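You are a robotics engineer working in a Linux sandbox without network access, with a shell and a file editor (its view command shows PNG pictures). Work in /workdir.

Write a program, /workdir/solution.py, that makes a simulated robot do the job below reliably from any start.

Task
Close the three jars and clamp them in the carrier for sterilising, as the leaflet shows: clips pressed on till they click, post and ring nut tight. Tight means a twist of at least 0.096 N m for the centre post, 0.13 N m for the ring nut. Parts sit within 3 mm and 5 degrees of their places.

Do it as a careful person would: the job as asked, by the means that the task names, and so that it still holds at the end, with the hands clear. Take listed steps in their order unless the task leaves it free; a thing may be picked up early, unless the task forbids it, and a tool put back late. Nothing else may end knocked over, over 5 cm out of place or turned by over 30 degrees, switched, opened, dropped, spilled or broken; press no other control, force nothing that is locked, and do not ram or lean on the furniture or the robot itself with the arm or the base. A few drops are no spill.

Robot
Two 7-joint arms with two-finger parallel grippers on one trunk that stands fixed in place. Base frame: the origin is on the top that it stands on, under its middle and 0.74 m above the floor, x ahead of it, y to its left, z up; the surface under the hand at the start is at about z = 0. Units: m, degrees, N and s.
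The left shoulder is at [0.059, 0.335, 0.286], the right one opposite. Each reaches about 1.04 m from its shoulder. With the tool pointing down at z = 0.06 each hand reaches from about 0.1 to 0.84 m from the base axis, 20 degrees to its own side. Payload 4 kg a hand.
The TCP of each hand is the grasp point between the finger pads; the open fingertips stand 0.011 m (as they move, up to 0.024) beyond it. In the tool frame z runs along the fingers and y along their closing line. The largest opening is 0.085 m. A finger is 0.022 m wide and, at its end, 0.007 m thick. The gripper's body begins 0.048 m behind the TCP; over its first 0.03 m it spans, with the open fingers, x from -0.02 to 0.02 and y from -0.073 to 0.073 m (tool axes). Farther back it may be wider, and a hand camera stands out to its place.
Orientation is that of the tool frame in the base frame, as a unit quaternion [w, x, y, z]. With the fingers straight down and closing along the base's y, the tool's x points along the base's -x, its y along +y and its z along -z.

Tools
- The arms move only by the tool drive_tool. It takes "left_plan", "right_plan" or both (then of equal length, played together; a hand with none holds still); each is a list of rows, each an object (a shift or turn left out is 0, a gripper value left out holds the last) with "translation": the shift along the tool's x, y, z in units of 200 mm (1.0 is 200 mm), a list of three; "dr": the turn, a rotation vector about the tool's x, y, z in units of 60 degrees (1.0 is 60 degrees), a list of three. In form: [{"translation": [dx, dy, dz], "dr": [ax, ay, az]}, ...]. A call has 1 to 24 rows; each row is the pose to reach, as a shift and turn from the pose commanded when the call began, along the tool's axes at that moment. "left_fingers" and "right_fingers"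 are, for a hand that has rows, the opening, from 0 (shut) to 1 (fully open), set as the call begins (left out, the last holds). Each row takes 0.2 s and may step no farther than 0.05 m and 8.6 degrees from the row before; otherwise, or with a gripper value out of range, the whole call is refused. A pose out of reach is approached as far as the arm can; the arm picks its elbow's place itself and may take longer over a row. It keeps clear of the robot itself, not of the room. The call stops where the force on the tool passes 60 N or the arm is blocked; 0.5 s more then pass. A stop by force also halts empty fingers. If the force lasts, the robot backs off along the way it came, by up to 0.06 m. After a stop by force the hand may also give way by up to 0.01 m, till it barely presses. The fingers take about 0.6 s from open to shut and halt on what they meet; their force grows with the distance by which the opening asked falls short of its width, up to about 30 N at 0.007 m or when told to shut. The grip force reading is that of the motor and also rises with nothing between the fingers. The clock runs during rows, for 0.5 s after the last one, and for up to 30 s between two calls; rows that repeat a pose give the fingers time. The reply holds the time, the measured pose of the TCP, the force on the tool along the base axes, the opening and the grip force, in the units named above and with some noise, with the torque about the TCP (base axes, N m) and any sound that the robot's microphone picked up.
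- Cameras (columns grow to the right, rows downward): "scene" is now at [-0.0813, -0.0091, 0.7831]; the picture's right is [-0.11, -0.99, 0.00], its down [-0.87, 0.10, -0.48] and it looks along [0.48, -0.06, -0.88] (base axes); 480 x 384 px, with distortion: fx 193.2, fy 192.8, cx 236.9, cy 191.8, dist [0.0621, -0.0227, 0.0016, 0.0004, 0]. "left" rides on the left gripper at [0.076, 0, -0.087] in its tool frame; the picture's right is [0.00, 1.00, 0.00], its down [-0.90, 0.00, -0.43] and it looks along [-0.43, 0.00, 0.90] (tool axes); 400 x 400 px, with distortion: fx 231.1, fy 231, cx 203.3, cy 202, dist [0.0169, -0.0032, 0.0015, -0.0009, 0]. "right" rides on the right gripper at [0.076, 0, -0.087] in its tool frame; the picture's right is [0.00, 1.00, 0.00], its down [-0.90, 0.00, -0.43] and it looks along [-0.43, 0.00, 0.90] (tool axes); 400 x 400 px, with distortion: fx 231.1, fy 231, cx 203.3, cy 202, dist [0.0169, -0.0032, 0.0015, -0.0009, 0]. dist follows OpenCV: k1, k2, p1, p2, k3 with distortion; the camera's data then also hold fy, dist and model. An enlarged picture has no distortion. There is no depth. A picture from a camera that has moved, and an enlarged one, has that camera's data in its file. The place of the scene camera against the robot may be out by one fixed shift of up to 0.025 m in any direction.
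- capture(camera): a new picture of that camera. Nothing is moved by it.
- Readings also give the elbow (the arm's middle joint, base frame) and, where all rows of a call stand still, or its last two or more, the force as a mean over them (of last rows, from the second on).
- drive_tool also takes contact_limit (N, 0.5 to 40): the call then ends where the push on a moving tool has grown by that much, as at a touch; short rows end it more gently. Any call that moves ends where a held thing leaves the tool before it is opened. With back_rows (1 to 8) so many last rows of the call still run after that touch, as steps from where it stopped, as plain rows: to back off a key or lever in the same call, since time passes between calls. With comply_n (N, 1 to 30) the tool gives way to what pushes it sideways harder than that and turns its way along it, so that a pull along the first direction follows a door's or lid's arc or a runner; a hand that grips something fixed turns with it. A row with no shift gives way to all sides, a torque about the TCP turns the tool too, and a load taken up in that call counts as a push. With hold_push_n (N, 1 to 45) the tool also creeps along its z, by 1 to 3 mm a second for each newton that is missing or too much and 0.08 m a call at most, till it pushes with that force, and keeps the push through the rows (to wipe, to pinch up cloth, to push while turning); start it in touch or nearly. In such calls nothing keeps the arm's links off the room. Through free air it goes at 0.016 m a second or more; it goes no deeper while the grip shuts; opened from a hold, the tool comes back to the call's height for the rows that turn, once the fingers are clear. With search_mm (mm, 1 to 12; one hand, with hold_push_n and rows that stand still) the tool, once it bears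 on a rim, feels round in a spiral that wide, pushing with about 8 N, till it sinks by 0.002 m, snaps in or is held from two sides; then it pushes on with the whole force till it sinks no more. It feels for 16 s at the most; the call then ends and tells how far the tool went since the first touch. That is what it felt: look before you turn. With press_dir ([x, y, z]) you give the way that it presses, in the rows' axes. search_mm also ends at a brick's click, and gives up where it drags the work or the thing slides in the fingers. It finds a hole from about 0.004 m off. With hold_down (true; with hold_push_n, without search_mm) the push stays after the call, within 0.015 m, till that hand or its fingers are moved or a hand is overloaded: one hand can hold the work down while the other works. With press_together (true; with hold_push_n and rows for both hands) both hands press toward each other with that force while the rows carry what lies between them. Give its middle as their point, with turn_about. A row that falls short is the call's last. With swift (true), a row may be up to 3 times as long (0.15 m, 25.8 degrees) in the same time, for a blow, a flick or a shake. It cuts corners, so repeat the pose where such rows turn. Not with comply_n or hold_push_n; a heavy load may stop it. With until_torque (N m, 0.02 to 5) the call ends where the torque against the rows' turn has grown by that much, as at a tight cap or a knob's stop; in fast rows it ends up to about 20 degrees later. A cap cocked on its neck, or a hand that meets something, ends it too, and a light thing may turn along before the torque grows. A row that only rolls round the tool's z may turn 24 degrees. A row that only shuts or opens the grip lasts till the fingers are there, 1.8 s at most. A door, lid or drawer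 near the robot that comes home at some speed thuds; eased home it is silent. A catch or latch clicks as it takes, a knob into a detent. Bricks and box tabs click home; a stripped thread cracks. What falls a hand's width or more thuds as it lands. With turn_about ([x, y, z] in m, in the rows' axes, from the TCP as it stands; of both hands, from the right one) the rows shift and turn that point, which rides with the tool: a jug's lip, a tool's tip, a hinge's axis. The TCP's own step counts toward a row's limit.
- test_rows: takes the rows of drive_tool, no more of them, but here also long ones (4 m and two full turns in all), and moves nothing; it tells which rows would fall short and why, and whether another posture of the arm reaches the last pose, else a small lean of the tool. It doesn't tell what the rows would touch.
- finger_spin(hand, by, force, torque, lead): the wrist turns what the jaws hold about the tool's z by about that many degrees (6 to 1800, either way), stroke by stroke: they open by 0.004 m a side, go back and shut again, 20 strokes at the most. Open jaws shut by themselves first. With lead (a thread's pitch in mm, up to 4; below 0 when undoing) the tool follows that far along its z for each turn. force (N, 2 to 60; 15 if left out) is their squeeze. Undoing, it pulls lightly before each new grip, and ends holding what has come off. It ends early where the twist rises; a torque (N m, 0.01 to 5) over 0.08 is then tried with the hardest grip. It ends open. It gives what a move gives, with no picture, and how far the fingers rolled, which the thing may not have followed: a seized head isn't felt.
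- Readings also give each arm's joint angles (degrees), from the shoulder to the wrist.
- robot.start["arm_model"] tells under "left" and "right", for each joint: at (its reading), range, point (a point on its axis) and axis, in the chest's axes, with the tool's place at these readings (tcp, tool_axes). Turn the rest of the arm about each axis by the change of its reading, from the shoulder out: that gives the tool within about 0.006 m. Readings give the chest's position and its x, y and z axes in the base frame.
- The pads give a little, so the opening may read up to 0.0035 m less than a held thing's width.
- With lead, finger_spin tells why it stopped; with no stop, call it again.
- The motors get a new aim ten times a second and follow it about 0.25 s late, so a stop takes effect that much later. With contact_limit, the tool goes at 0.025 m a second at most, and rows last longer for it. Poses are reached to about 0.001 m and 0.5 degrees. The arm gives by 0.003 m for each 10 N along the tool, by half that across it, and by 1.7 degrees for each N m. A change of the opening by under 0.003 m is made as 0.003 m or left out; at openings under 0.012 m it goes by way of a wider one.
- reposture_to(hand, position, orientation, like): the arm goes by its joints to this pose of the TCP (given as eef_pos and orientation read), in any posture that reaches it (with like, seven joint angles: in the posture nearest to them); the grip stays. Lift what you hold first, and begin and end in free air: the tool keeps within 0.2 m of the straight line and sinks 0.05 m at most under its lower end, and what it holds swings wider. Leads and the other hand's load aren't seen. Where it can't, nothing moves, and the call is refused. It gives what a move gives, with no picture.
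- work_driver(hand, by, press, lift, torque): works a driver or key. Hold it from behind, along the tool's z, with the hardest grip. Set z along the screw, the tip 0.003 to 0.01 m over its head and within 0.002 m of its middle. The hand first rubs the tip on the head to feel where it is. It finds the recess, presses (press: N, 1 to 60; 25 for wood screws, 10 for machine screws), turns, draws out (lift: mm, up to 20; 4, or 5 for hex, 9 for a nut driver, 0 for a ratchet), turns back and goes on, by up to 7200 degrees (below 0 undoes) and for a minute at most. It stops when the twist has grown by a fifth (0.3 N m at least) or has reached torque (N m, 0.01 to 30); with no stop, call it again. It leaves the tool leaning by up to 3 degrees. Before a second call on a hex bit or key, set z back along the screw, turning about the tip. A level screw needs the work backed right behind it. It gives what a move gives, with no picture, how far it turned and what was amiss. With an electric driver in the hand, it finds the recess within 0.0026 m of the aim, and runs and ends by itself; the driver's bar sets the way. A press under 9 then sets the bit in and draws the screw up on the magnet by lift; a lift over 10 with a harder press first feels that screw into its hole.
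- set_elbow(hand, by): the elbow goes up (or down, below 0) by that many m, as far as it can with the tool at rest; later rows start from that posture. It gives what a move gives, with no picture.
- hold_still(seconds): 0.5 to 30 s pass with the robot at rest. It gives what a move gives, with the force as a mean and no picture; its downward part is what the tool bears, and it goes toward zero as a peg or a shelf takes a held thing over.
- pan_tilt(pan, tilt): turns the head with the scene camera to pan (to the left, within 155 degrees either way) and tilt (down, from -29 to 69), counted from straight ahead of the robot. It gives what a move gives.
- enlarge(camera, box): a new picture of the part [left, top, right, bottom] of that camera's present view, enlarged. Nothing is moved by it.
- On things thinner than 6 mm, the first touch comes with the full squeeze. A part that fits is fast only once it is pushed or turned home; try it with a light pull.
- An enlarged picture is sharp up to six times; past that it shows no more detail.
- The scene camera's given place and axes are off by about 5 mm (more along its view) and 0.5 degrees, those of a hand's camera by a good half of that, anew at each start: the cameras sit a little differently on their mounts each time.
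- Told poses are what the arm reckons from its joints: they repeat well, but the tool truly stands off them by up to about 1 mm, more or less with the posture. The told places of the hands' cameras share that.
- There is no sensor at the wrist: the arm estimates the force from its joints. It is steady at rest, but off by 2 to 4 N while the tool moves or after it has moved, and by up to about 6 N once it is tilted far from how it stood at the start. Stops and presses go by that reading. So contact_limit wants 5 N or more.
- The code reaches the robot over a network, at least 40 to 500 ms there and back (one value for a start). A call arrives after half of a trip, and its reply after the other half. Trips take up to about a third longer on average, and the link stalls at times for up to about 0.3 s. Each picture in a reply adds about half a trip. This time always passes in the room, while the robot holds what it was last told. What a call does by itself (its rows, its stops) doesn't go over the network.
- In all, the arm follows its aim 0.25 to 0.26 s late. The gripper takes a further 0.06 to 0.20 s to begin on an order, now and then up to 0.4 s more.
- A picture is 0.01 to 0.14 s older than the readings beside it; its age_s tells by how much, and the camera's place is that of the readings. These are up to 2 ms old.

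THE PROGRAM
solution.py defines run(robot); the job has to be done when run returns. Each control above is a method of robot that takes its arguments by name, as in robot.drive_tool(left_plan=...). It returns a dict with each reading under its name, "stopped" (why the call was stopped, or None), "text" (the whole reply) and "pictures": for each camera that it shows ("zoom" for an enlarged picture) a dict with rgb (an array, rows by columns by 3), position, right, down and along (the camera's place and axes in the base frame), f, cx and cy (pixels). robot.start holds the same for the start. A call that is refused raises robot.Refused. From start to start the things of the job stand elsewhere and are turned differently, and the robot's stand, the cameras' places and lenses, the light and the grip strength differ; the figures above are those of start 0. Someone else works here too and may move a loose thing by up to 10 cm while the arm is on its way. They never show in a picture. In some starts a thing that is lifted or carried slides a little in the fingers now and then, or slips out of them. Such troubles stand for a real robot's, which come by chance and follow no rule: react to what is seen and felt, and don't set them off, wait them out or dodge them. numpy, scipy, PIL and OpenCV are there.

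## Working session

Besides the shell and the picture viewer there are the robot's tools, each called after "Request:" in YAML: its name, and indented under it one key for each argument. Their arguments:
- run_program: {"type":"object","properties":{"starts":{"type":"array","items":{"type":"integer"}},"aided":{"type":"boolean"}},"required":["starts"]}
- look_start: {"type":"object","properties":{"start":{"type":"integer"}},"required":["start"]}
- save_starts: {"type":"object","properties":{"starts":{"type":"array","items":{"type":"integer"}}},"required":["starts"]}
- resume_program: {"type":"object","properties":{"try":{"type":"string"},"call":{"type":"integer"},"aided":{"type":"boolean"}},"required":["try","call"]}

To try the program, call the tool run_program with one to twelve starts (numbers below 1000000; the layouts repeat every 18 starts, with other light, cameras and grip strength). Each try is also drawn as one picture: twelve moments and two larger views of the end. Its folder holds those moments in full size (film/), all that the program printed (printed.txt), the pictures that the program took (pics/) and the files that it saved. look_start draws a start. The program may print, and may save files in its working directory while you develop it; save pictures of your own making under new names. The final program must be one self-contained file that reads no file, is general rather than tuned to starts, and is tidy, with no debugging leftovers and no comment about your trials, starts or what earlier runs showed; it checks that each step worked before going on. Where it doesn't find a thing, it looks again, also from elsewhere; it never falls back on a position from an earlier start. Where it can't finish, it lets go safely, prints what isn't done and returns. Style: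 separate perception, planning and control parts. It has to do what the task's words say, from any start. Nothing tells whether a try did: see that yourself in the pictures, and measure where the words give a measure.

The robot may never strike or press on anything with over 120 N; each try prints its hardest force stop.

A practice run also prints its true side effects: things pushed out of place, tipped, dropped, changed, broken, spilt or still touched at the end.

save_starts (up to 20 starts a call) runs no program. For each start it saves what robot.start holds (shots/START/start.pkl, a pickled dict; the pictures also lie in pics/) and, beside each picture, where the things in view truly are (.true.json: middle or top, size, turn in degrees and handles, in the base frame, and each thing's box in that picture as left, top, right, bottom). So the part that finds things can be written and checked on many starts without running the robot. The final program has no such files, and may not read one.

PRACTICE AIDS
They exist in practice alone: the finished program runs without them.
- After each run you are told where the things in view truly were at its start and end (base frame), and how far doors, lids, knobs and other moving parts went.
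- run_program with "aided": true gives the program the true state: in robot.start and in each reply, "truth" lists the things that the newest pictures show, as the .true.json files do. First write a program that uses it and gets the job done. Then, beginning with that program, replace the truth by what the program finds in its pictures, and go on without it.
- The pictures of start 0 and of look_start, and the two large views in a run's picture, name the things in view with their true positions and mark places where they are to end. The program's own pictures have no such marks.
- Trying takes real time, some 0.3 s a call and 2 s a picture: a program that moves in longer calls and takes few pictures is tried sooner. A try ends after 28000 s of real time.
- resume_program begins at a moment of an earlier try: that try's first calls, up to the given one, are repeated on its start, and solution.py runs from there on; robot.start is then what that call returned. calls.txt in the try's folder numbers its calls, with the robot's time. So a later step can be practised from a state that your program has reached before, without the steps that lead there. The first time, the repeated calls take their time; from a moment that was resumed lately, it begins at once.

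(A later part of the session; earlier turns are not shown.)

```bash
cd /workdir && cat src/30_picture* src/32_fit* 
```

```text
# ======================================================================================
# Perception: pictures
# ======================================================================================

CLEAR_EDGE = 5.0
EDGE_DIRECTIONS = 12


def told_pose(data):
    """The camera's frame (right, down, along) as a picture's data give it."""
    return frame(data["position"], data["down"], data["along"])


class Camera:
    """A camera; error is the move from where it is told to be to where it truly is, cast the colour it gives to grey."""

    def __init__(self, name, data, tool=None):
        self.name, self.error, self.cast = name, np.eye(4), np.ones(3, np.float32)
        self.f, self.centre = data["f"], np.array([data["cx"], data["cy"]])
        self.size = np.array(data["rgb"].shape[1::-1])
        self.mount = told_pose(data) if tool is None else inverse(tool) @ told_pose(data)

    def window(self, tool, target, radius):
        """The box to enlarge so that it shows a ball, as nearly as the field of view allows."""
        seen = carry(inverse(tool @ self.mount @ self.error), target)
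        depth = max(seen[2], radius)
        share = np.clip(2 * self.f * radius * max(norm(seen), depth) / depth ** 2 / self.size.min(), 1 / 6, 1)
        size = np.ceil(share * self.size)
        corner = np.clip(np.round(self.centre + self.f * seen[:2] / depth - size / 2), 0, self.size - size)
        return [int(v) for v in (*corner, *(corner + size))]


class Picture:
    """An enlarged, and so undistorted, picture. hand holds the solids of the gripper that it shows."""

    def __init__(self, data, camera, hand=()):
        self.camera, self.hand = camera, hand
        self.rgb = np.asarray(data["rgb"], np.float32)
        self.told = told_pose(data)
        self.f, self.centre = data["f"], np.array([data["cx"], data["cy"]])
        self.size = np.array(self.rgb.shape[1::-1])

    @property
    def pose(self):
        return self.told @ self.camera.error

    @property
    def tool(self):
        return self.told @ inverse(self.camera.mount)

    def tones(self):
        """Brightness, red over green and yellow over blue, all as logarithms."""
        return np.log(self.rgb + 12) @ np.float32([[1 / 3, 1, 0.5], [1 / 3, -1, 0.5], [1 / 3, 0, -1]])

    def slopes(self):
        """The structure tensor (xx, xy, yy) of the tones, in units of the picture's grain."""
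        smooth = cv2.GaussianBlur(self.tones, (0, 0), 0.9)
        across, down = (cv2.Sobel(smooth, -1, *order, scale=1 / 8) for order in ((1, 0), (0, 1)))
        grain = np.maximum(np.percentile(np.hypot(across, down), 35, axis=(0, 1)), 0.002).astype(np.float32)
        across, down = across / grain, down / grain
        return np.dstack([(a * b).sum(-1) for a, b in ((across, across), (across, down), (down, down))])

    def contrast(self, pixels, normals):
        """The strength of edges at pixels (n, m, 2) that run square to normals (n, 2)."""
        xx, xy, yy = np.moveaxis(cv2.remap(self.slopes, pixels.astype(np.float32), None, cv2.INTER_CUBIC), -1, 0)
        nx, ny = normals.T[..., None]
        across = nx * nx * xx + 2 * nx * ny * xy + ny * ny * yy
        return np.sqrt(np.maximum(across - 1.5 * (xx + yy - across), 0))

    def edge_maps(self, reach):
        """For each of some directions, how clearly an edge with that normal stands out within reach pixels."""
        xx, xy, yy = np.moveaxis(self.slopes, -1, 0)
        total, maps = xx + yy + 1e-6, []
        disc = cv2.getStructuringElement(cv2.MORPH_ELLIPSE, (2 * reach + 1,) * 2)
        for nx, ny in np.float32([heading(180 * k / EDGE_DIRECTIONS)[:2] for k in range(EDGE_DIRECTIONS)]):
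            aligned = (nx * nx * xx + 2 * nx * ny * xy + ny * ny * yy) / total
            near = cv2.dilate(aligned ** 6 * total / (total + CLEAR_EDGE ** 2), disc)
            maps.append(cv2.GaussianBlur(near, (0, 0), reach / 2) - cv2.blur(near, (10 * reach + 21,) * 2))
        return np.stack(maps)

    def colour_map(self, hue, spread, least):
        balanced = cv2.GaussianBlur(self.rgb, (0, 0), 1) / self.camera.cast
        hues, saturations, _ = np.moveaxis(cv2.cvtColor(balanced, cv2.COLOR_RGB2HSV), -1, 0)
        return np.exp(-0.5 * (wrap(hues - hue) / spread) ** 2) * np.clip(4 * saturations / least - 3, 0, 1)

    def colours_at(self, points):
        pixels = self.project(points)
        columns, rows = pixels[self.inside(pixels)].astype(int).T
        return self.rgb[rows, columns]

    def project(self, points, pose=None):
        pose = self.pose if pose is None else pose
        seen = (points - pose[:3, 3]) @ pose[:3, :3]
        return self.centre + self.f * seen[..., :2] / np.maximum(seen[..., 2:], 1e-3)

    def inside(self, pixels, border=2):
        return ((pixels > border) & (pixels < self.size - 1 - border)).all(-1)

    def on_level(self, pixels, height):
        """Where the rays through pixels meet a level plane."""
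        rays = np.c_[(np.reshape(pixels, (-1, 2)) - self.centre) / self.f, np.ones(np.size(pixels) // 2)] @ self.pose[:3, :3].T
        return self.pose[:3, 3] + rays * ((height - self.pose[2, 3]) / np.minimum(rays[:, 2:], -1e-3))


def colour_cast(pictures, board):
    """The colour in which some pictures of one camera show the grey board."""
    points = carry(board, grid(*(ticks(low, high, 0.01) for low, high in BOARD.extents[:2]), (BOARD_TOP,)))
    colours = np.concatenate([picture.colours_at(points) for picture in pictures]) + 1
    return np.median(colours / colours.mean(1, keepdims=True), axis=0)


def hidden(points, eye, solids, reach=0.12):
    """Whether any of the solids lies on the first stretch of the way from each point to the eye."""
    if not len(solids):
        return np.zeros(len(points), bool)
    way, gone = unit(eye - points), np.full(len(points), 0.6 * MM)
    length, blocked = np.minimum(norm(eye - points) - 0.03, reach), np.zeros(len(points), bool)
    for _ in range(40):
        live = np.flatnonzero(~blocked & (gone < length))
        if not len(live):
            break
        free = nearest(solids, points[live] + gone[live, None] * way[live])
        blocked[live] = free < -0.1 * MM
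        gone[live] += np.maximum(free, 0) + 0.7 * MM
    return blocked


# ======================================================================================
# Perception: fitting a part's edges to pictures
# ======================================================================================

ARM_ERROR = 0.6 * MM


def outline(edges, pose, eye):
    """The points and tangents of a part's edges as an eye sees them."""
    points, tangents = carry(pose, edges[..., :3]), edges[..., 3:6] @ np.swapaxes(pose[..., :3, :3], -1, -2)
    bulge, aside = edges[..., 6:], np.cross(tangents, points - eye)
    sine = np.clip(bulge / np.maximum(norm(aside), MM)[..., None], -0.5, 0.5)
    return points + bulge * (np.sqrt(1 - sine ** 2) * unit(aside) + sine * np.cross(tangents, unit(aside))), tangents


def visible_edges(kind, pose, picture, blockers=()):
    eye = picture.pose[:3, 3]
    points, tangents = outline(kind.edges, pose, eye)
    keep = picture.inside(picture.project(points)) & (norm(np.cross(tangents, unit(points - eye))) > 0.25)
    for solids, place, reach in ((kind.opaque, pose, 2 * kind.radius), (picture.hand, picture.tool, 0.25),
                                 (blockers, np.eye(4), 0.2)):
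        local = inverse(place)
        keep[keep] = ~hidden(carry(local, points[keep]), carry(local, eye), solids, reach)
    return kind.edges[keep]


class Trace:
    """A part's visible edges in one picture, matched to the edges that the picture shows."""

    def __init__(self, kind, pose, picture, blockers=()):
        self.picture, self.edges = picture, visible_edges(kind, pose, picture, blockers)
        self.offset = np.zeros(2)

    def project(self, pose):
        """Sets the edges' places and normals in the picture, and its pixels per metre there."""
        self.camera = self.picture.pose @ shift(*self.offset, 0)
        self.points, tangents = outline(self.edges, pose, self.camera[:3, 3])
        self.pixels = self.picture.project(self.points, self.camera)
        along = unit(self.picture.project(self.points + MM * tangents, self.camera) - self.pixels)
        self.normals = np.c_[-along[:, 1], along[:, 0]]
        self.seen = (self.points - self.camera[:3, 3]) @ self.camera[:3, :3]
        self.scale = self.picture.f / np.maximum(self.seen[:, 2], 0.02)

    def match(self, pose, reach):
        """For each edge point the distance to the likeliest edge in the picture, and its weight."""
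        self.project(pose)
        spread = max(reach * np.median(self.scale), 0.9)
        steps = np.arange(-int(2 * spread) - 2, int(2 * spread) + 3)
        strength = self.picture.contrast(self.pixels[:, None] + steps[:, None] * self.normals[:, None], self.normals)
        before, here, after = strength[:, :-2], strength[:, 1:-1], strength[:, 2:]
        places = steps[1:-1] + np.clip((after - before) / np.maximum(4 * here - 2 * before - 2 * after, 1e-6), -0.5, 0.5)
        weights = ((here > before) & (here >= after)) * here ** 2 / (here ** 2 + CLEAR_EDGE ** 2)
        weights = weights * np.exp(-0.5 * (places / spread) ** 2)
        best = np.arange(len(weights)), (weights * here ** 0.25).argmax(1)
        return places[best] / self.scale, weights[best]

    def levers(self, centre):
        """How the edges move along their normals as the part moves, and as the camera does."""
        ray = self.seen[:, :2] / self.seen[:, 2:]
        push = np.c_[self.normals, -(self.normals * ray).sum(1)]
        world = push @ self.camera[:3, :3].T
        return np.c_[world, np.cross(self.points - centre, world)], -np.c_[push, np.cross(self.seen, push)]


def leeway(shifts, turns, axes=np.eye(4)):
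    """The weights that tie a fit to its first guess, from the expected errors (mm, degrees) along some axes."""
    spread = np.r_[np.broadcast_to(shifts, 3) * MM, np.radians(np.broadcast_to(turns, 3))]
    return np.kron(np.eye(2), axes[:3, :3].T) / spread[:, None]


FREE = leeway(10, 15)
STANDING = leeway((10, 10, 0.3), (0.2, 0.2, 15))


class Fit:
    """The pose of a part that agrees best with some pictures. score is the share of its edges that show."""

    REACHES = (3 * MM, 1.5 * MM, 0.8 * MM, 0.4 * MM)

    def __init__(self, kind, guess, pictures, ties=FREE, reaches=REACHES, blockers=(), calibrate=False):
        self.kind, self.guess, self.pose, self.ties = kind, guess, guess, ties
        self.calibrate, self.traces = calibrate, []
        offsets = {}
        for reach in reaches:
            self.traces = [Trace(kind, self.pose, picture, blockers) for picture in pictures]
            self.traces = [trace for trace in self.traces if len(trace.edges) > 5]
            for trace in self.traces:
                trace.offset = offsets.setdefault(trace.picture, trace.offset)
            for _ in range(3):
                self.improve(reach)
        weights = np.concatenate([trace.match(self.pose, 0.4 * MM)[1] for trace in self.traces] + [np.zeros(1)])
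        self.score, self.support = weights.mean(), len(weights)

    def improve(self, reach):
        """One least-squares step for the pose, a small offset of each picture and perhaps the camera's error."""
        centre, count = carry(self.pose, self.kind.middle), 12 + 2 * len(self.traces)
        gone = np.r_[centre - carry(self.guess, self.kind.middle),
                     Rotation.from_matrix(self.pose[:3, :3] @ self.guess[:3, :3].T).as_rotvec()]
        rows, wanted = [np.c_[self.ties, np.zeros((6, count - 6))]], [-self.ties @ gone]
        mounting = leeway(2, 0.3) if self.calibrate else leeway(1e-4, 1e-4)
        error = self.traces[0].picture.camera.error if self.calibrate and self.traces else np.eye(4)
        rows.append(np.c_[np.zeros((6, 6)), mounting, np.zeros((6, count - 12))])
        wanted.append(-mounting @ np.r_[error[:3, 3], np.radians(turn_vector(np.eye(4), error))])
        for index, trace in enumerate(self.traces):
            misses, weights = trace.match(self.pose, reach)
            weights = np.sqrt(weights * min(1, 30 / len(weights))) / (0.8 * reach)
            part, camera = trace.levers(centre)
            own = np.eye(count)[12 + 2 * index:14 + 2 * index]
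            rows += [(np.c_[part, camera, np.zeros((len(part), count - 12))] + camera[:, :2] @ own) * weights[:, None],
                     own / ARM_ERROR]
            wanted += [misses * weights, -trace.offset / ARM_ERROR]
        rows, wanted = np.concatenate(rows), np.concatenate(wanted)
        step = np.linalg.solve(rows.T @ rows, rows.T @ wanted)
        self.pose = shift(centre) @ twist(step[:6]) @ shift(-centre) @ self.pose
        for trace, change in zip(self.traces, step[12:].reshape(-1, 2)):
            trace.offset += change
        if self.calibrate and self.traces:
            self.traces[0].picture.camera.error = error @ twist(step[6:12])
```

```bash
cd /workdir && cat build.sh; cat src/00_head* src/10_geometry* src/20_parts*
```

```text
#!/bin/bash
# build.sh [experiment file [state.pkl]]: without one, the final program
cd /workdir
if [ -n "$1" ]; then cat $(ls src/*.py | grep -v 90_) dev/dbg.py "$1" > solution.py; else cat src/*.py > solution.py; fi
if [ -n "$2" ]; then echo "BLOB='$(base64 -w0 $2)'" >> solution.py; fi
python3 -m py_compile solution.py && rm -rf __pycache__
"""Closes three jars and clamps them in the sterilising carrier.

The steps follow the leaflet: centre post, jars, seals, lids, clips, holder, ring nut.
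Lengths are in metres and angles in degrees; a pose is a 4 x 4 matrix in the base frame.
"""
import contextlib
import copy
import functools
import itertools

import cv2
import numpy as np
from scipy import ndimage
from scipy.optimize import least_squares
from scipy.spatial import ConvexHull
from scipy.spatial.transform import Rotation

MM = 0.001
X, Y, Z = np.eye(3)


class Setback(Exception):
    """A step did not work out, but may be tried again."""


class Unreachable(Setback):
    """No free way to a pose was found; nothing has moved."""


# ======================================================================================
# Geometry
# ======================================================================================

def norm(v):
    v = np.asarray(v)
    return np.sqrt(np.einsum("...i,...i", v, v))


def unit(v):
    v = np.asarray(v, float)
    return v / np.maximum(norm(v), 1e-12)[..., None]


def wrap(angle, period=360.0):
    return (angle + period / 2) % period - period / 2


def heading(angle):
    return np.array([np.cos(np.radians(angle)), np.sin(np.radians(angle)), 0.0])


def bearing(v):
    return np.degrees(np.arctan2(v[1], v[0]))


def angle_between(a, b):
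    return np.degrees(np.arccos(np.clip(np.sum(unit(a) * unit(b), axis=-1), -1, 1)))


def shift(x, y=None, z=None):
    pose = np.eye(4)
    pose[:3, 3] = x if y is None else (x, y, z)
    return pose


def turn(axis, angle):
    pose = np.eye(4)
    pose[:3, :3] = Rotation.from_rotvec(unit(axis) * np.radians(angle)).as_matrix()
    return pose


def frame(origin, y_axis, z_axis):
    """The pose with this z axis and a y axis as near to the given one as can be."""
    z_axis = unit(z_axis)
    x_axis = unit(np.cross(y_axis, z_axis))
    pose = shift(origin)
    pose[:3, :3] = np.c_[x_axis, np.cross(z_axis, x_axis), z_axis]
    return pose


def inverse(pose):
    return np.linalg.inv(pose)


def carry(pose, points):
    """Points (n, 3) moved by a pose, or by each of a stack of poses."""
    points = np.asarray(points, float)
    moved = points @ np.swapaxes(pose[..., :3, :3], -1, -2)
    return moved + (pose[..., None, :3, 3] if points.ndim > 1 else pose[..., :3, 3])


def twist(vector):
    """The small move given by a shift and a rotation vector (radians)."""
    pose = shift(vector[:3])
    pose[:3, :3] = Rotation.from_rotvec(vector[3:]).as_matrix()
    return pose


def turn_vector(a, b):
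    """The rotation vector, in the axes of a, that turns pose a into pose b."""
    return Rotation.from_matrix(a[:3, :3].T @ b[:3, :3]).as_rotvec(degrees=True)


def gap(a, b):
    """The distance and the angle between two poses."""
    return norm(a[:3, 3] - b[:3, 3]), norm(turn_vector(a, b))


def turned_about(pose, point, axis, angle):
    return shift(point) @ turn(axis, angle) @ shift(-np.asarray(point)) @ pose


def line(a, b, step=0.04, angle=7.5, extra_turns=0):
    """Evenly spaced poses from just after a to b; whole turns about the vertical may be added."""
    swing = Rotation.from_matrix(b[:3, :3] @ a[:3, :3].T)
    spin = 2 * np.degrees(np.arctan2(*swing.as_quat(canonical=True)[2:]))
    lean = (Rotation.from_euler("z", -spin, degrees=True) * swing).as_rotvec(degrees=True)
    spin += 360 * extra_turns
    count = max(norm(b[:3, 3] - a[:3, 3]) / step, np.hypot(spin, norm(lean)) / angle, 1)
    share = np.linspace(0, 1, int(np.ceil(count - 1e-6)) + 1)[1:, None]
    turns = (Rotation.from_rotvec(share * spin * Z, degrees=True)
             * Rotation.from_rotvec(share * lean, degrees=True))
    poses = np.tile(np.eye(4), (len(share), 1, 1))
    poses[:, :3, :3] = turns.as_matrix() @ a[:3, :3]
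    poses[:, :3, 3] = a[:3, 3] + share * (b[:3, 3] - a[:3, 3])
    return poses


def polyline(poses, **spacing):
    return np.concatenate([line(a, b, **spacing) for a, b in zip(poses, poses[1:])])


def ticks(low, high, spacing):
    """The middles of equal stretches, none longer than spacing."""
    count = max(1, int(np.ceil((high - low) / spacing - 1e-6)))
    return low + (np.arange(count) + 0.5) * (high - low) / count


def grid(*axes):
    return np.stack(np.meshgrid(*axes, indexing="ij"), -1).reshape(-1, len(axes))


def spokes(radius, spacing):
    angles = ticks(0, 2 * np.pi, min(spacing / radius, 0.5))
    return np.c_[np.cos(angles), np.sin(angles), 0 * angles]


def edge_rows(pose, points, tangents, bulge=0.0):
    """Rows of point, tangent and bulge; the outline of a round body lies a bulge beside its centre line."""
    tangents = np.broadcast_to(tangents, points.shape) @ pose[:3, :3].T
    return np.c_[carry(pose, points), tangents, np.full(len(points), bulge)]


class Box:
    """A box given by its extents along the axes of a pose."""

    def __init__(self, xs, ys, zs, pose=np.eye(4), scale=1.0):
        low, high = np.sort(np.array([xs, ys, zs], float) * scale).T
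        self.half = (high - low) / 2
        self.pose = pose @ shift((high + low) / 2)

    def distance(self, points):
        beyond = np.abs((points - self.pose[:3, 3]) @ self.pose[:3, :3]) - self.half
        deepest = np.maximum(np.maximum(beyond[..., 0], beyond[..., 1]), beyond[..., 2])
        return norm(np.maximum(beyond, 0)) + np.minimum(deepest, 0)

    def corners(self):
        return carry(self.pose, np.array(list(itertools.product((-1, 1), repeat=3))) * self.half)

    def surface(self, spacing):
        steps = [np.linspace(-h, h, int(np.ceil(2 * h / spacing)) + 1) for h in self.half]
        points = grid(*steps)
        return carry(self.pose, points[(np.abs(points) > self.half - 1e-9).any(1)])

    def edges(self, spacing):
        rows = []
        for axis, signs in itertools.product(range(3), itertools.product((-1, 1), repeat=2)):
            if self.half[axis] > 1.5 * MM:
                along = ticks(-self.half[axis], self.half[axis], spacing)[:, None] * np.eye(3)[axis]
                rows.append(edge_rows(self.pose, along + np.insert(signs, axis, 0) * self.half, np.eye(3)[axis]))
        return np.concatenate(rows)


class Cylinder:
    """A cylinder or tube round the z axis of a pose; its sizes are given in millimetres."""

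    def __init__(self, radius, heights, bore=0.0, pose=np.eye(4)):
        self.radius, self.bore, self.pose = radius * MM, bore * MM, pose
        self.low, self.high = np.array(heights) * MM
        self.walls = [self.radius, self.bore] if bore else [self.radius]

    def distance(self, points):
        local = (points - self.pose[:3, 3]) @ self.pose[:3, :3]
        r, z = norm(local[..., :2]), local[..., 2]
        across = np.maximum(r - self.radius, self.bore - r) if self.bore else r - self.radius
        along = np.maximum(z - self.high, self.low - z)
        return np.hypot(np.maximum(across, 0), np.maximum(along, 0)) + np.minimum(np.maximum(across, along), 0)

    def surface(self, spacing):
        heights = np.linspace(self.low, self.high, int(np.ceil((self.high - self.low) / spacing)) + 1)
        circles = [(self.radius, z) for z in heights]
        circles += itertools.product(np.arange(self.bore or spacing / 2, self.radius, spacing), (self.low, self.high))
        return carry(self.pose, np.concatenate([r * spokes(r, spacing) + z * Z for r, z in circles]))

    def edges(self, spacing):
        rows = [edge_rows(self.pose, r * spokes(r, spacing) + z * Z, np.cross(Z, spokes(r, spacing)))
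                for r, z in itertools.product(self.walls, (self.low, self.high))]
        axis = ticks(self.low, self.high, spacing)[:, None] * Z
        return np.concatenate(rows + [edge_rows(self.pose, axis, Z, side * self.radius) for side in (1, -1)])


class Circle:
    """An edge alone, round the z axis of a pose; its sizes are given in millimetres."""

    def __init__(self, radius, height, pose=np.eye(4)):
        self.radius, self.height, self.pose = radius * MM, height * MM, pose

    def edges(self, spacing):
        out = spokes(self.radius, spacing)
        return edge_rows(self.pose, self.radius * out + self.height * Z, np.cross(Z, out))


class Torus:
    """A ring of round section about the z axis of a pose; its sizes are given in millimetres."""

    def __init__(self, radius, thickness, pose):
        self.radius, self.tube, self.pose = radius * MM, thickness / 2 * MM, pose

    def distance(self, points):
        local = (points - self.pose[:3, 3]) @ self.pose[:3, :3]
        return np.hypot(norm(local[..., :2]) - self.radius, local[..., 2]) - self.tube

    def surface(self, spacing):
        out = spokes(self.radius, spacing)
        return carry(self.pose, np.concatenate([self.radius * out + self.tube * n for n in (out, -out, Z, -Z)]))

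    def edges(self, spacing):
        out = spokes(self.radius, spacing)
        return np.concatenate([edge_rows(self.pose, self.radius * out, np.cross(Z, out), side * self.tube)
                               for side in (1, -1)])


def moved(solid, pose):
    twin = copy.copy(solid)
    twin.pose = pose @ solid.pose
    return twin


def nearest(solids, points):
    """The signed distance from each point to the nearest of some solids."""
    return np.min([solid.distance(points) for solid in solids], axis=0)


# ======================================================================================
# The parts
# ======================================================================================

def block(xs, ys, zs, pose=np.eye(4)):
    return Box(xs, ys, zs, pose, scale=MM)


class Kind:
    """A kind of part, in a frame that has z up and its origin under the middle when it stands.

    solids give its shape; where it is of glass, shown are the edges that can be seen and opaque
    what hides things. A turn about z by period leaves it as it was (0: any turn does).
    rests are the directions in its frame that may point up when it lies on the table.
    colour is a hue, the spread of that hue and the least saturation.
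    """

    def __init__(self, name, solids, period, rests=(Z,), colour=None, shown=None, opaque=None, spacing=2 * MM):
        self.name, self.solids, self.period, self.rests, self.colour = name, solids, period, unit(rests), colour
        self.glass, self.opaque = shown is not None, solids if opaque is None else opaque
        self.edges = np.concatenate([solid.edges(spacing) for solid in shown or solids])
        self.surface = np.concatenate([solid.surface(1.5 * spacing) for solid in solids])
        self.hull = self.surface[ConvexHull(self.surface).vertices]
        self.extents = np.c_[self.hull.min(0), self.hull.max(0)]
        self.middle = self.extents.mean(1) * (1 if period == 360 else Z)
        self.radius = norm(self.hull - self.middle).max()
        self.outline = self.surface[::len(self.surface) // 150 + 1]


RED, ORANGE, BRASS, GREEN, PALE_GREEN = (7, 7, 0.45), (18, 6, 0.7), (41, 8, 0.78), (143, 25, 0.33), (130, 45, 0.16)
BOARD_TOP, STICK_HEIGHT = 10 * MM, 8 * MM
CARRIER_ON_BOARD = shift(0.04, 0, BOARD_TOP) @ turn(Z, 60)
RING_PLACES = [turn(Z, angle) @ shift(57 * MM, 0, 0) for angle in (0, 120, 240)]

BOARD = Kind("board", [block((-150, 150), (-350, 350), (0, 10))], 180, spacing=8 * MM)
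STICKS = Kind("sticks", [block((-30, 30), (side * 8, side * 14), (-STICK_HEIGHT / MM, 0)) for side in (1, -1)], 180)
CARRIER = Kind("carrier", [Cylinder(98, (0, 6.5)), Cylinder(95, (6.5, 8.7)), Cylinder(11, (8.7, 14.3)), Cylinder(4, (14.3, 29))]
               + [Cylinder(31.2, (8.7, 18.7), 29, place) for place in RING_PLACES], 120, spacing=4 * MM)
POST = Kind("post", [Cylinder(9, (0, 97)), Cylinder(4, (97, 123)), Cylinder(2.9, (123, 124.3))], 0, (Z, X), BRASS)
JAR = Kind("jar", [Cylinder(27.5, (0, 66.5)), Cylinder(31, (66.5, 70.5)), Cylinder(22.5, (70.5, 80))], 0,
           (Z, X + 0.05 * Z), RED, opaque=[Cylinder(24.9, (4.5, 59.5))],
           shown=[Cylinder(24.9, (4.5, 59.5)), Cylinder(27.5, (1, 65)), Circle(31, 66.5), Circle(31, 70.5),
                  Circle(22.7, 70.5), Circle(21.4, 79.8), Circle(20, 78)])
SEAL = Kind("seal", [Cylinder(30.5, (0, 2.5), 23.1), block((30, 37.7), (-5, 5), (0, 2.5))], 360, colour=ORANGE)
LID = Kind("lid", [Cylinder(30.7, (0, 12.3)), Cylinder(12.1, (12.3, 15))], 0, (Z, -Z), PALE_GREEN, opaque=[],
           shown=[Cylinder(30.7, (0.2, 10.7)), Circle(29, 12.4), Circle(24.6, 0), Circle(23.7, 7.8),
                  Circle(12.1, 12.3), Circle(12.1, 15)])
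CLIP = Kind("clip", [block((-34, 34), (-7, 7), (26, 28)), block((-9, 9), (-7, 7), (38, 40))]
            + [block((side * a, side * b), (-7, 7), zs) for side in (1, -1)
               for a, b, zs in ((32.4, 34, (0, 26)), (30.4, 32.4, (1, 3)), (7, 9, (28, 38)))], 180, (Z, Y, X, -Z))
HOLDER = Kind("holder", [Cylinder(14, (0, 16.2), 4.4)]
              + [block((12, 65.8), (-7.5, 7.5), (0.5, 3.8), turn(Z, angle)) for angle in (0, 120, 240)], 120, (Z, -Z), GREEN)
NUT = Kind("nut", [Cylinder(13.9, (0, 14.1)), Cylinder(12, (14.1, 17.2)), Torus(15.9, 6.4, shift(0, 0, 34.1 * MM) @ turn(X, 90))],
           180, (Z, Y, Y + 0.8 * X, Y - 0.8 * X), BRASS)


class Part:
    """One thing on the table, with its pose as last seen; a part that has gone missing is lost."""

    def __init__(self, kind, pose):
        self.kind, self.pose = kind, pose
        self.held = self.lost = self.fitted = False

    def middle(self):
        return carry(self.pose, self.kind.middle)

    def placed(self, solids):
        return [moved(solid, self.pose) for solid in solids]

    def tilt(self):
        return angle_between(self.pose[:3, 2], Z)

    def bounds(self):
        return Box(*self.kind.extents, self.pose)
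```

```bash
cd /workdir && cat src/34_search* src/40_kin*
```

```text
# ======================================================================================
# Perception: searching pictures for a part
# ======================================================================================

PATCH = 0.08


def ball_directions(count):
    height = ticks(-1, 1, 2 / count)
    angle = np.pi * (3 - np.sqrt(5)) * np.arange(count)
    return np.c_[np.sqrt(1 - height ** 2)[:, None] * np.c_[np.cos(angle), np.sin(angle)], height]


def thinned(items, count):
    return items[np.linspace(0, len(items) - 1, count).astype(int)]


def stretches(features, count):
    """Weights (count, n) that average over groups of like rows, the groups being grown from far-apart seeds."""
    seeds = [features[norm(features - features.mean(0)).argmax()]]
    while len(seeds) < count:
        seeds.append(features[norm(features[:, None] - np.array(seeds)).min(1).argmax()])
    for _ in range(4):
        weights = np.exp(-(norm(features - np.array(seeds)[:, None]) / 0.3) ** 2) + 1e-12
        weights /= weights.sum(0)
        weights /= weights.sum(1, keepdims=True)
        seeds = weights @ features
    return weights


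class Template:
    """For each side from which a kind may be seen, a sample of the edges that show, sorted into stretches."""

    SIDES = ball_directions(150)
    STRETCHES = 7

    def __init__(self, kind):
        eyes = kind.middle + 0.3 * self.SIDES[:, None]
        points, tangents = outline(kind.edges, np.eye(4), eyes)
        shows = norm(np.cross(tangents, unit(points - eyes))) > 0.6
        shows[shows] = ~hidden(points[shows], np.broadcast_to(eyes, points.shape)[shows], kind.opaque)
        self.kind, self.weights = kind, []
        self.samples = np.array([thinned(np.flatnonzero(row), 64) for row in shows])
        for side, seen, sample in zip(self.SIDES, points, self.samples):
            flat = frame(kind.middle, Z, side)[:3, :2]
            doubled = 2 * np.arctan2(*(tangents[sample] @ flat).T)
            features = np.c_[seen[sample] @ flat / kind.radius, 0.4 * np.cos(doubled), 0.4 * np.sin(doubled)]
            self.weights.append(stretches(features, self.STRETCHES))
        self.weights = np.array(self.weights)
        inner = grid(*(ticks(low, high, 2.5 * MM) for low, high in kind.extents))
        self.core = thinned(inner[nearest(kind.opaque or kind.solids, inner) < -0.7 * MM], 23) if kind.colour else None

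    def project(self, poses, picture):
        """For each pose the edge points that show, the directions of their normals, and the stretches' weights."""
        eye = picture.pose[:3, 3]
        sides = (np.einsum("nji,nj->ni", poses[:, :3, :3], eye - carry(poses, self.kind.middle)) @ self.SIDES.T).argmax(1)
        points, tangents = outline(self.kind.edges[self.samples[sides]], poses, eye)
        along = picture.project(points + MM * tangents) - picture.project(points)
        normals = np.round(np.arctan2(along[..., 0], -along[..., 1]) / np.pi * EDGE_DIRECTIONS)
        return points, normals.astype(np.int32) % EDGE_DIRECTIONS, self.weights[sides]


@functools.cache
def template(kind):
    return Template(kind)


def weighted_samples(picture, maps, points, layers, weights, shifts):
    """Sums (poses, sums, shifts) over what some layers of maps hold where shifted points show in a picture."""
    maps[:, [0, -1]] = maps[:, :, [0, -1]] = 0
    points, moves = np.float32(carry(inverse(picture.pose), points))[..., None], np.float32(shifts @ picture.pose[:3, :3]).T
    sums, (_, height, width) = [], maps.shape
    for batch in np.array_split(np.arange(len(points)), len(points) * len(shifts) // 2000 + 1):
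        scale = np.float32(picture.f) / np.maximum(points[batch, :, 2] + moves[2], 0.01)
        column, row = (np.clip((points[batch, :, k] + moves[k]) * scale + np.float32(picture.centre[k] + 0.5),
                               0, size - 1).astype(np.int32) for k, size in enumerate((width, height)))
        sums.append(np.float32(weights[batch]) @ maps.take((layers[batch, :, None] * height + row) * width + column))
    return np.concatenate(sums)


class Scan:
    """Rates many poses of a part at once, by its colour and by the edges within a tolerance of its outline."""

    def __init__(self, pictures, tolerance):
        self.edges, self.colours = {}, {}
        for picture in pictures:
            distance = (picture.pose[2, 3] - 0.02) / max(-picture.pose[2, 2], 0.5)
            self.edges[picture] = picture.edge_maps(max(1, round(tolerance * picture.f / distance)))

    def blank(self, points):
        """Disregards what the pictures show within the outline of some points."""
        for picture, maps in self.edges.items():
            if (carry(inverse(picture.pose), points)[:, 2] > 0.02).all():
                covered = np.zeros(maps.shape[1:], np.uint8)
                cv2.fillConvexPoly(covered, cv2.convexHull(picture.project(points).astype(np.int32)), 1)
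                maps[:, cv2.dilate(covered, np.ones((7, 7))) > 0] = 0

    def edge_share(self, kind, poses, shifts, picture):
        """How much of the outline shows; a stretch that is missing altogether counts heavily."""
        shares = weighted_samples(picture, self.edges[picture], *template(kind).project(poses, picture), shifts)
        return np.exp(np.log(np.maximum(shares, 0) + 0.03).mean(1)) - 0.03

    def colour_share(self, kind, poses, shifts, picture):
        if (picture, kind.colour) not in self.colours:
            self.colours[picture, kind.colour] = picture.colour_map(*kind.colour)[None]
        points = carry(poses, template(kind).core)
        layers = np.zeros(points.shape[:2], np.int32)
        return weighted_samples(picture, self.colours[picture, kind.colour], points, layers,
                                layers[:, None] + 1 / layers.shape[1], shifts)[:, 0]

    def rate(self, kind, poses, shifts):
        """The rating of each pose, moved by each shift."""
        total, views = np.zeros((len(poses), len(shifts))), np.zeros(len(shifts))
        middles = carry(poses, kind.middle).mean(0) + shifts
        around = middles + 0.8 * kind.radius * np.array([X, Y, -X, -Y])[:, None]
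        for picture in self.edges:
            weight = picture.inside(picture.project(around)).mean(0) ** 3
            in_view = weight > 0.1
            if in_view.any():
                rating = self.edge_share(kind, poses, shifts[in_view], picture)
                if kind.colour:
                    rating += 0.3 * self.colour_share(kind, poses, shifts[in_view], picture)
                total[:, in_view] += weight[in_view] * rating
                views += weight * in_view
        return total / np.maximum(views, 0.4)


@functools.cache
def attitudes(kind, leans=(0,)):
    """Poses of a kind in all its rests and turns, with its middle above the origin and its foot at z = 0."""
    poses = []
    for rest in kind.rests:
        level = inverse(frame(np.zeros(3), np.cross(rest, X + 0.1 * Y), rest)) @ shift(-kind.middle)
        span = norm(np.cross(kind.hull - kind.middle, rest)).max()
        for yaw in ticks(0, kind.period if abs(rest[2]) == 1 else 360, np.degrees(7 * MM / span)):
            poses += [turn(heading(yaw + way), lean) @ turn(Z, yaw) @ level
                      for lean in leans for way in range(0, 360, 45 if lean else 360)]
    poses = np.array(poses)
    poses[:, 2, 3] -= carry(poses, kind.hull)[..., 2].min(1)
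    return poses


def difference(kind, a, b):
    """How far two poses of a kind differ, as far as its shape lets one tell."""
    return nearest(kind.solids, carry(inverse(a) @ b, kind.outline)).max()


def peaks(kind, scan, poses, shifts, count, apart):
    """The best rated of some poses and shifts, none of them like a better one."""
    ratings = scan.rate(kind, poses, shifts)
    found = []
    for index in np.argsort(-ratings.max(1))[:30 * count]:
        pose = shift(shifts[ratings[index].argmax()]) @ poses[index]
        if len(found) < count and all(difference(kind, pose, other) > apart for other in found):
            found.append(pose)
    return found


def polished(kind, scan, pose):
    """Climbs from a pose to a better rated one nearby; gives the rating and that pose."""
    for step in (2.5 * MM, 1.5 * MM, 1.0 * MM):
        middle, moves = carry(pose, kind.middle), grid(*[(-1, 0, 1)] * 3)
        poses = np.tile(np.eye(4), (len(moves), 1, 1))
        poses[:, :3, :3] = Rotation.from_rotvec(1.5 * step / kind.radius * moves).as_matrix()
        poses = shift(middle) @ poses @ shift(-middle) @ pose
        ratings = scan.rate(kind, poses, step * moves)
        best = np.unravel_index(ratings.argmax(), ratings.shape)
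        pose = shift(step * moves[best[1]]) @ poses[best[0]]
    return ratings.max(), pose


def guesses(kind, point, pictures, spread=0.014):
    """Likely poses of a kind that rests in any attitude near a point: (rating, pose), the best first."""
    across = ticks(-spread, spread, 3.5 * MM)
    rough = peaks(kind, Scan(pictures, 2.2 * MM), shift(point) @ attitudes(kind, (0, 13, 26)),
                  grid(across, across, (-5 * MM, 0, 5 * MM)), 12, 3 * MM)
    scan = Scan(pictures, 1.0 * MM)
    return sorted((polished(kind, scan, pose) for pose in rough), key=lambda guess: -guess[0])


def convincing(fit):
    """Whether a fit shows the part itself, and not just edges of other things."""
    scan, here = Scan([trace.picture for trace in fit.traces], 0.6 * MM), (fit.kind, fit.pose[None], np.zeros((1, 3)))
    if not scan.edges:
        return False
    share = np.mean([scan.edge_share(*here, picture) for picture in scan.edges])
    colour = np.mean([scan.colour_share(*here, picture) for picture in scan.edges]) if fit.kind.colour else 1
    return np.sqrt(fit.score * max(share, 0)) * min(1, colour / 0.3) > (0.18 if fit.kind.glass else 0.27)


def identify(kind, point, pictures, blockers=()):
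    """The best fit of a kind that rests in any attitude near a point."""
    return max((Fit(kind, pose, pictures, reaches=Fit.REACHES[1:], blockers=blockers)
                for _, pose in guesses(kind, point, pictures)[:3]), key=lambda fit: fit.score)


def sightings(kind, scan, places, leans=(0,)):
    """Where in the square patches round some places a kind may lie: (rating, pose), the best first."""
    across = ticks(-PATCH / 2, PATCH / 2, 3.4 * MM)
    shifts, poses, found = grid(across, across, (0,)), attitudes(kind, leans), []
    for place in places:
        ratings = scan.rate(kind, shift(place) @ poses, shifts)
        best = ratings.max(0).reshape(len(across), -1)
        for index in np.flatnonzero((best == ndimage.maximum_filter(best, 7)) & (best > 0.1)):
            found.append((best.flat[index], shift(place + shifts[index]) @ poses[ratings[:, index].argmax()]))
    return sorted(found, key=lambda sighting: -sighting[0])


# ======================================================================================
# Planning: the arm
# ======================================================================================

def skew(v):
    return np.cross(np.eye(3), v)


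def about(axis, angles):
    """Rotation matrices about one axis, for an array of angles in radians."""
    k = skew(axis)
    return np.eye(3) + np.sin(angles)[..., None, None] * k + (1 - np.cos(angles))[..., None, None] * (k @ k)


class Kinematics:
    """One seven-joint arm. Postures are arrays (n, 7) of joint angles."""

    def __init__(self, model, chest):
        self.rest = np.array(model["at"])
        self.low, self.high = np.array(model["range"]).T
        self.points = carry(chest, model["point"])
        self.axes = unit(np.array(model["axis"]) @ chest[:3, :3].T)
        self.tool = chest @ frame(model["tcp"], *model["tool_axes"][1:])
        upright, points, axes = (part[0] for part in self.forward(np.zeros((1, 7))))
        self.upright = upright[:3, :3]
        self.signs = np.sign(axes.sum(1))
        self.shoulder = points[1]
        self.lengths = norm(np.diff([points[1], points[3], points[5], upright[:3, 3]], axis=0))

    def forward(self, postures):
        """The tool's poses, and a point on each joint's axis with that axis."""
        angles = np.radians(postures - self.rest)
        rot, origin = np.tile(np.eye(3), (len(angles), 1, 1)), np.zeros((len(angles), 3))
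        points, axes = [], []
        for joint, (point, axis) in enumerate(zip(self.points, self.axes)):
            points.append(rot @ point + origin)
            axes.append(rot @ axis)
            rot = rot @ about(axis, angles[:, joint])
            origin = points[-1] - rot @ point
        poses = np.tile(np.eye(4), (len(angles), 1, 1))
        poses[:, :3, :3], poses[:, :3, 3] = rot, origin
        return poses @ self.tool, np.stack(points, 1), np.stack(axes, 1)

    def nudge(self, postures, target):
        """The least joint motion towards a pose, and how far off the tool was before it."""
        tool, points, axes = self.forward(postures)
        spin = np.cross(tool[:, :3, :3], target[..., :3, :3], axis=-2).sum(-1) / 2
        error = np.c_[target[..., :3, 3] - tool[:, :3, 3], spin]
        levers = np.concatenate([np.cross(axes, tool[:, None, :3, 3] - points), axes], -1)
        weights = np.linalg.solve(np.swapaxes(levers, 1, 2) @ levers + 2e-5 * np.eye(6), error[..., None])
        return postures + np.degrees(levers @ weights)[..., 0], norm(error)

    def follow(self, postures, path):
        """How the arm, from each posture, takes a path of poses: (n, rows, 7), and whether it can."""
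        trace, able = [], np.ones(len(postures), bool)
        for target in path:
            before = postures
            for _ in range(3):
                postures, error = self.nudge(postures, target)
            able &= (error < 0.003) & (np.abs(postures - before).max(1) < 35)
            trace.append(postures)
        return np.stack(trace, 1), able

    def slack(self, postures):
        """The distance to the nearest joint stop."""
        return np.minimum(postures - self.low, self.high - postures).min(-1)

    def within_reach(self, poses):
        """Whether the elbow can bend and stretch far enough for each of a stack of poses."""
        upper, fore, hand = self.lengths
        span = norm(poses[:, :3, 3] - hand * poses[:, :3, 2] - self.shoulder)
        bend = np.degrees(np.arccos(np.clip((span ** 2 - upper ** 2 - fore ** 2) / (2 * upper * fore), -1, 1)))
        return (bend > self.low[3] + 15) & (bend < self.high[3] - 7)

    def postures(self, target, swivel_step=12):
        """A spread of postures that reach a pose."""
        upper, fore, hand = self.lengths
        reach = target[:3, 3] - hand * target[:3, 2] - self.shoulder
        span = norm(reach)
        if not abs(upper - fore) < span < upper + fore:
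            return np.zeros((0, 7))
        along = (span ** 2 + upper ** 2 - fore ** 2) / (2 * span)
        across = frame(self.shoulder, Z, reach)[:3, :2]
        swivel = np.radians(np.arange(-90, 91, swivel_step))
        elbow = along * unit(reach) + np.sqrt(upper ** 2 - along ** 2) * np.c_[np.sin(swivel), np.cos(swivel)] @ across.T
        found = []
        for shoulder_side, wrist_side in itertools.product((1, -1), repeat=2):
            rot, angles = np.tile(np.eye(3), (len(elbow), 1, 1)), []
            for link, side in ((elbow, shoulder_side), (reach - elbow, 1), (target[:3, 2], wrist_side)):
                x, y, z = np.einsum("nji,nj->in", rot, np.broadcast_to(unit(link), elbow.shape))
                angles += [np.arctan2(side * y, side * x), side * np.arccos(np.clip(z, -1, 1))]
                rot = rot @ about(Z, angles[-2]) @ about(Y, angles[-1])
            rest = np.swapaxes(rot, 1, 2) @ target[:3, :3] @ self.upright.T
            angles.append(np.arctan2(rest[:, 1, 0], rest[:, 0, 0]))
            found.append(np.degrees(angles).T * self.signs)
        found = np.concatenate(found)
        found = found[self.slack(found) > -3]
        for _ in range(4):
            found, error = self.nudge(found, target)
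        return found[(error < 0.001) & (self.slack(found) > 0)]
```

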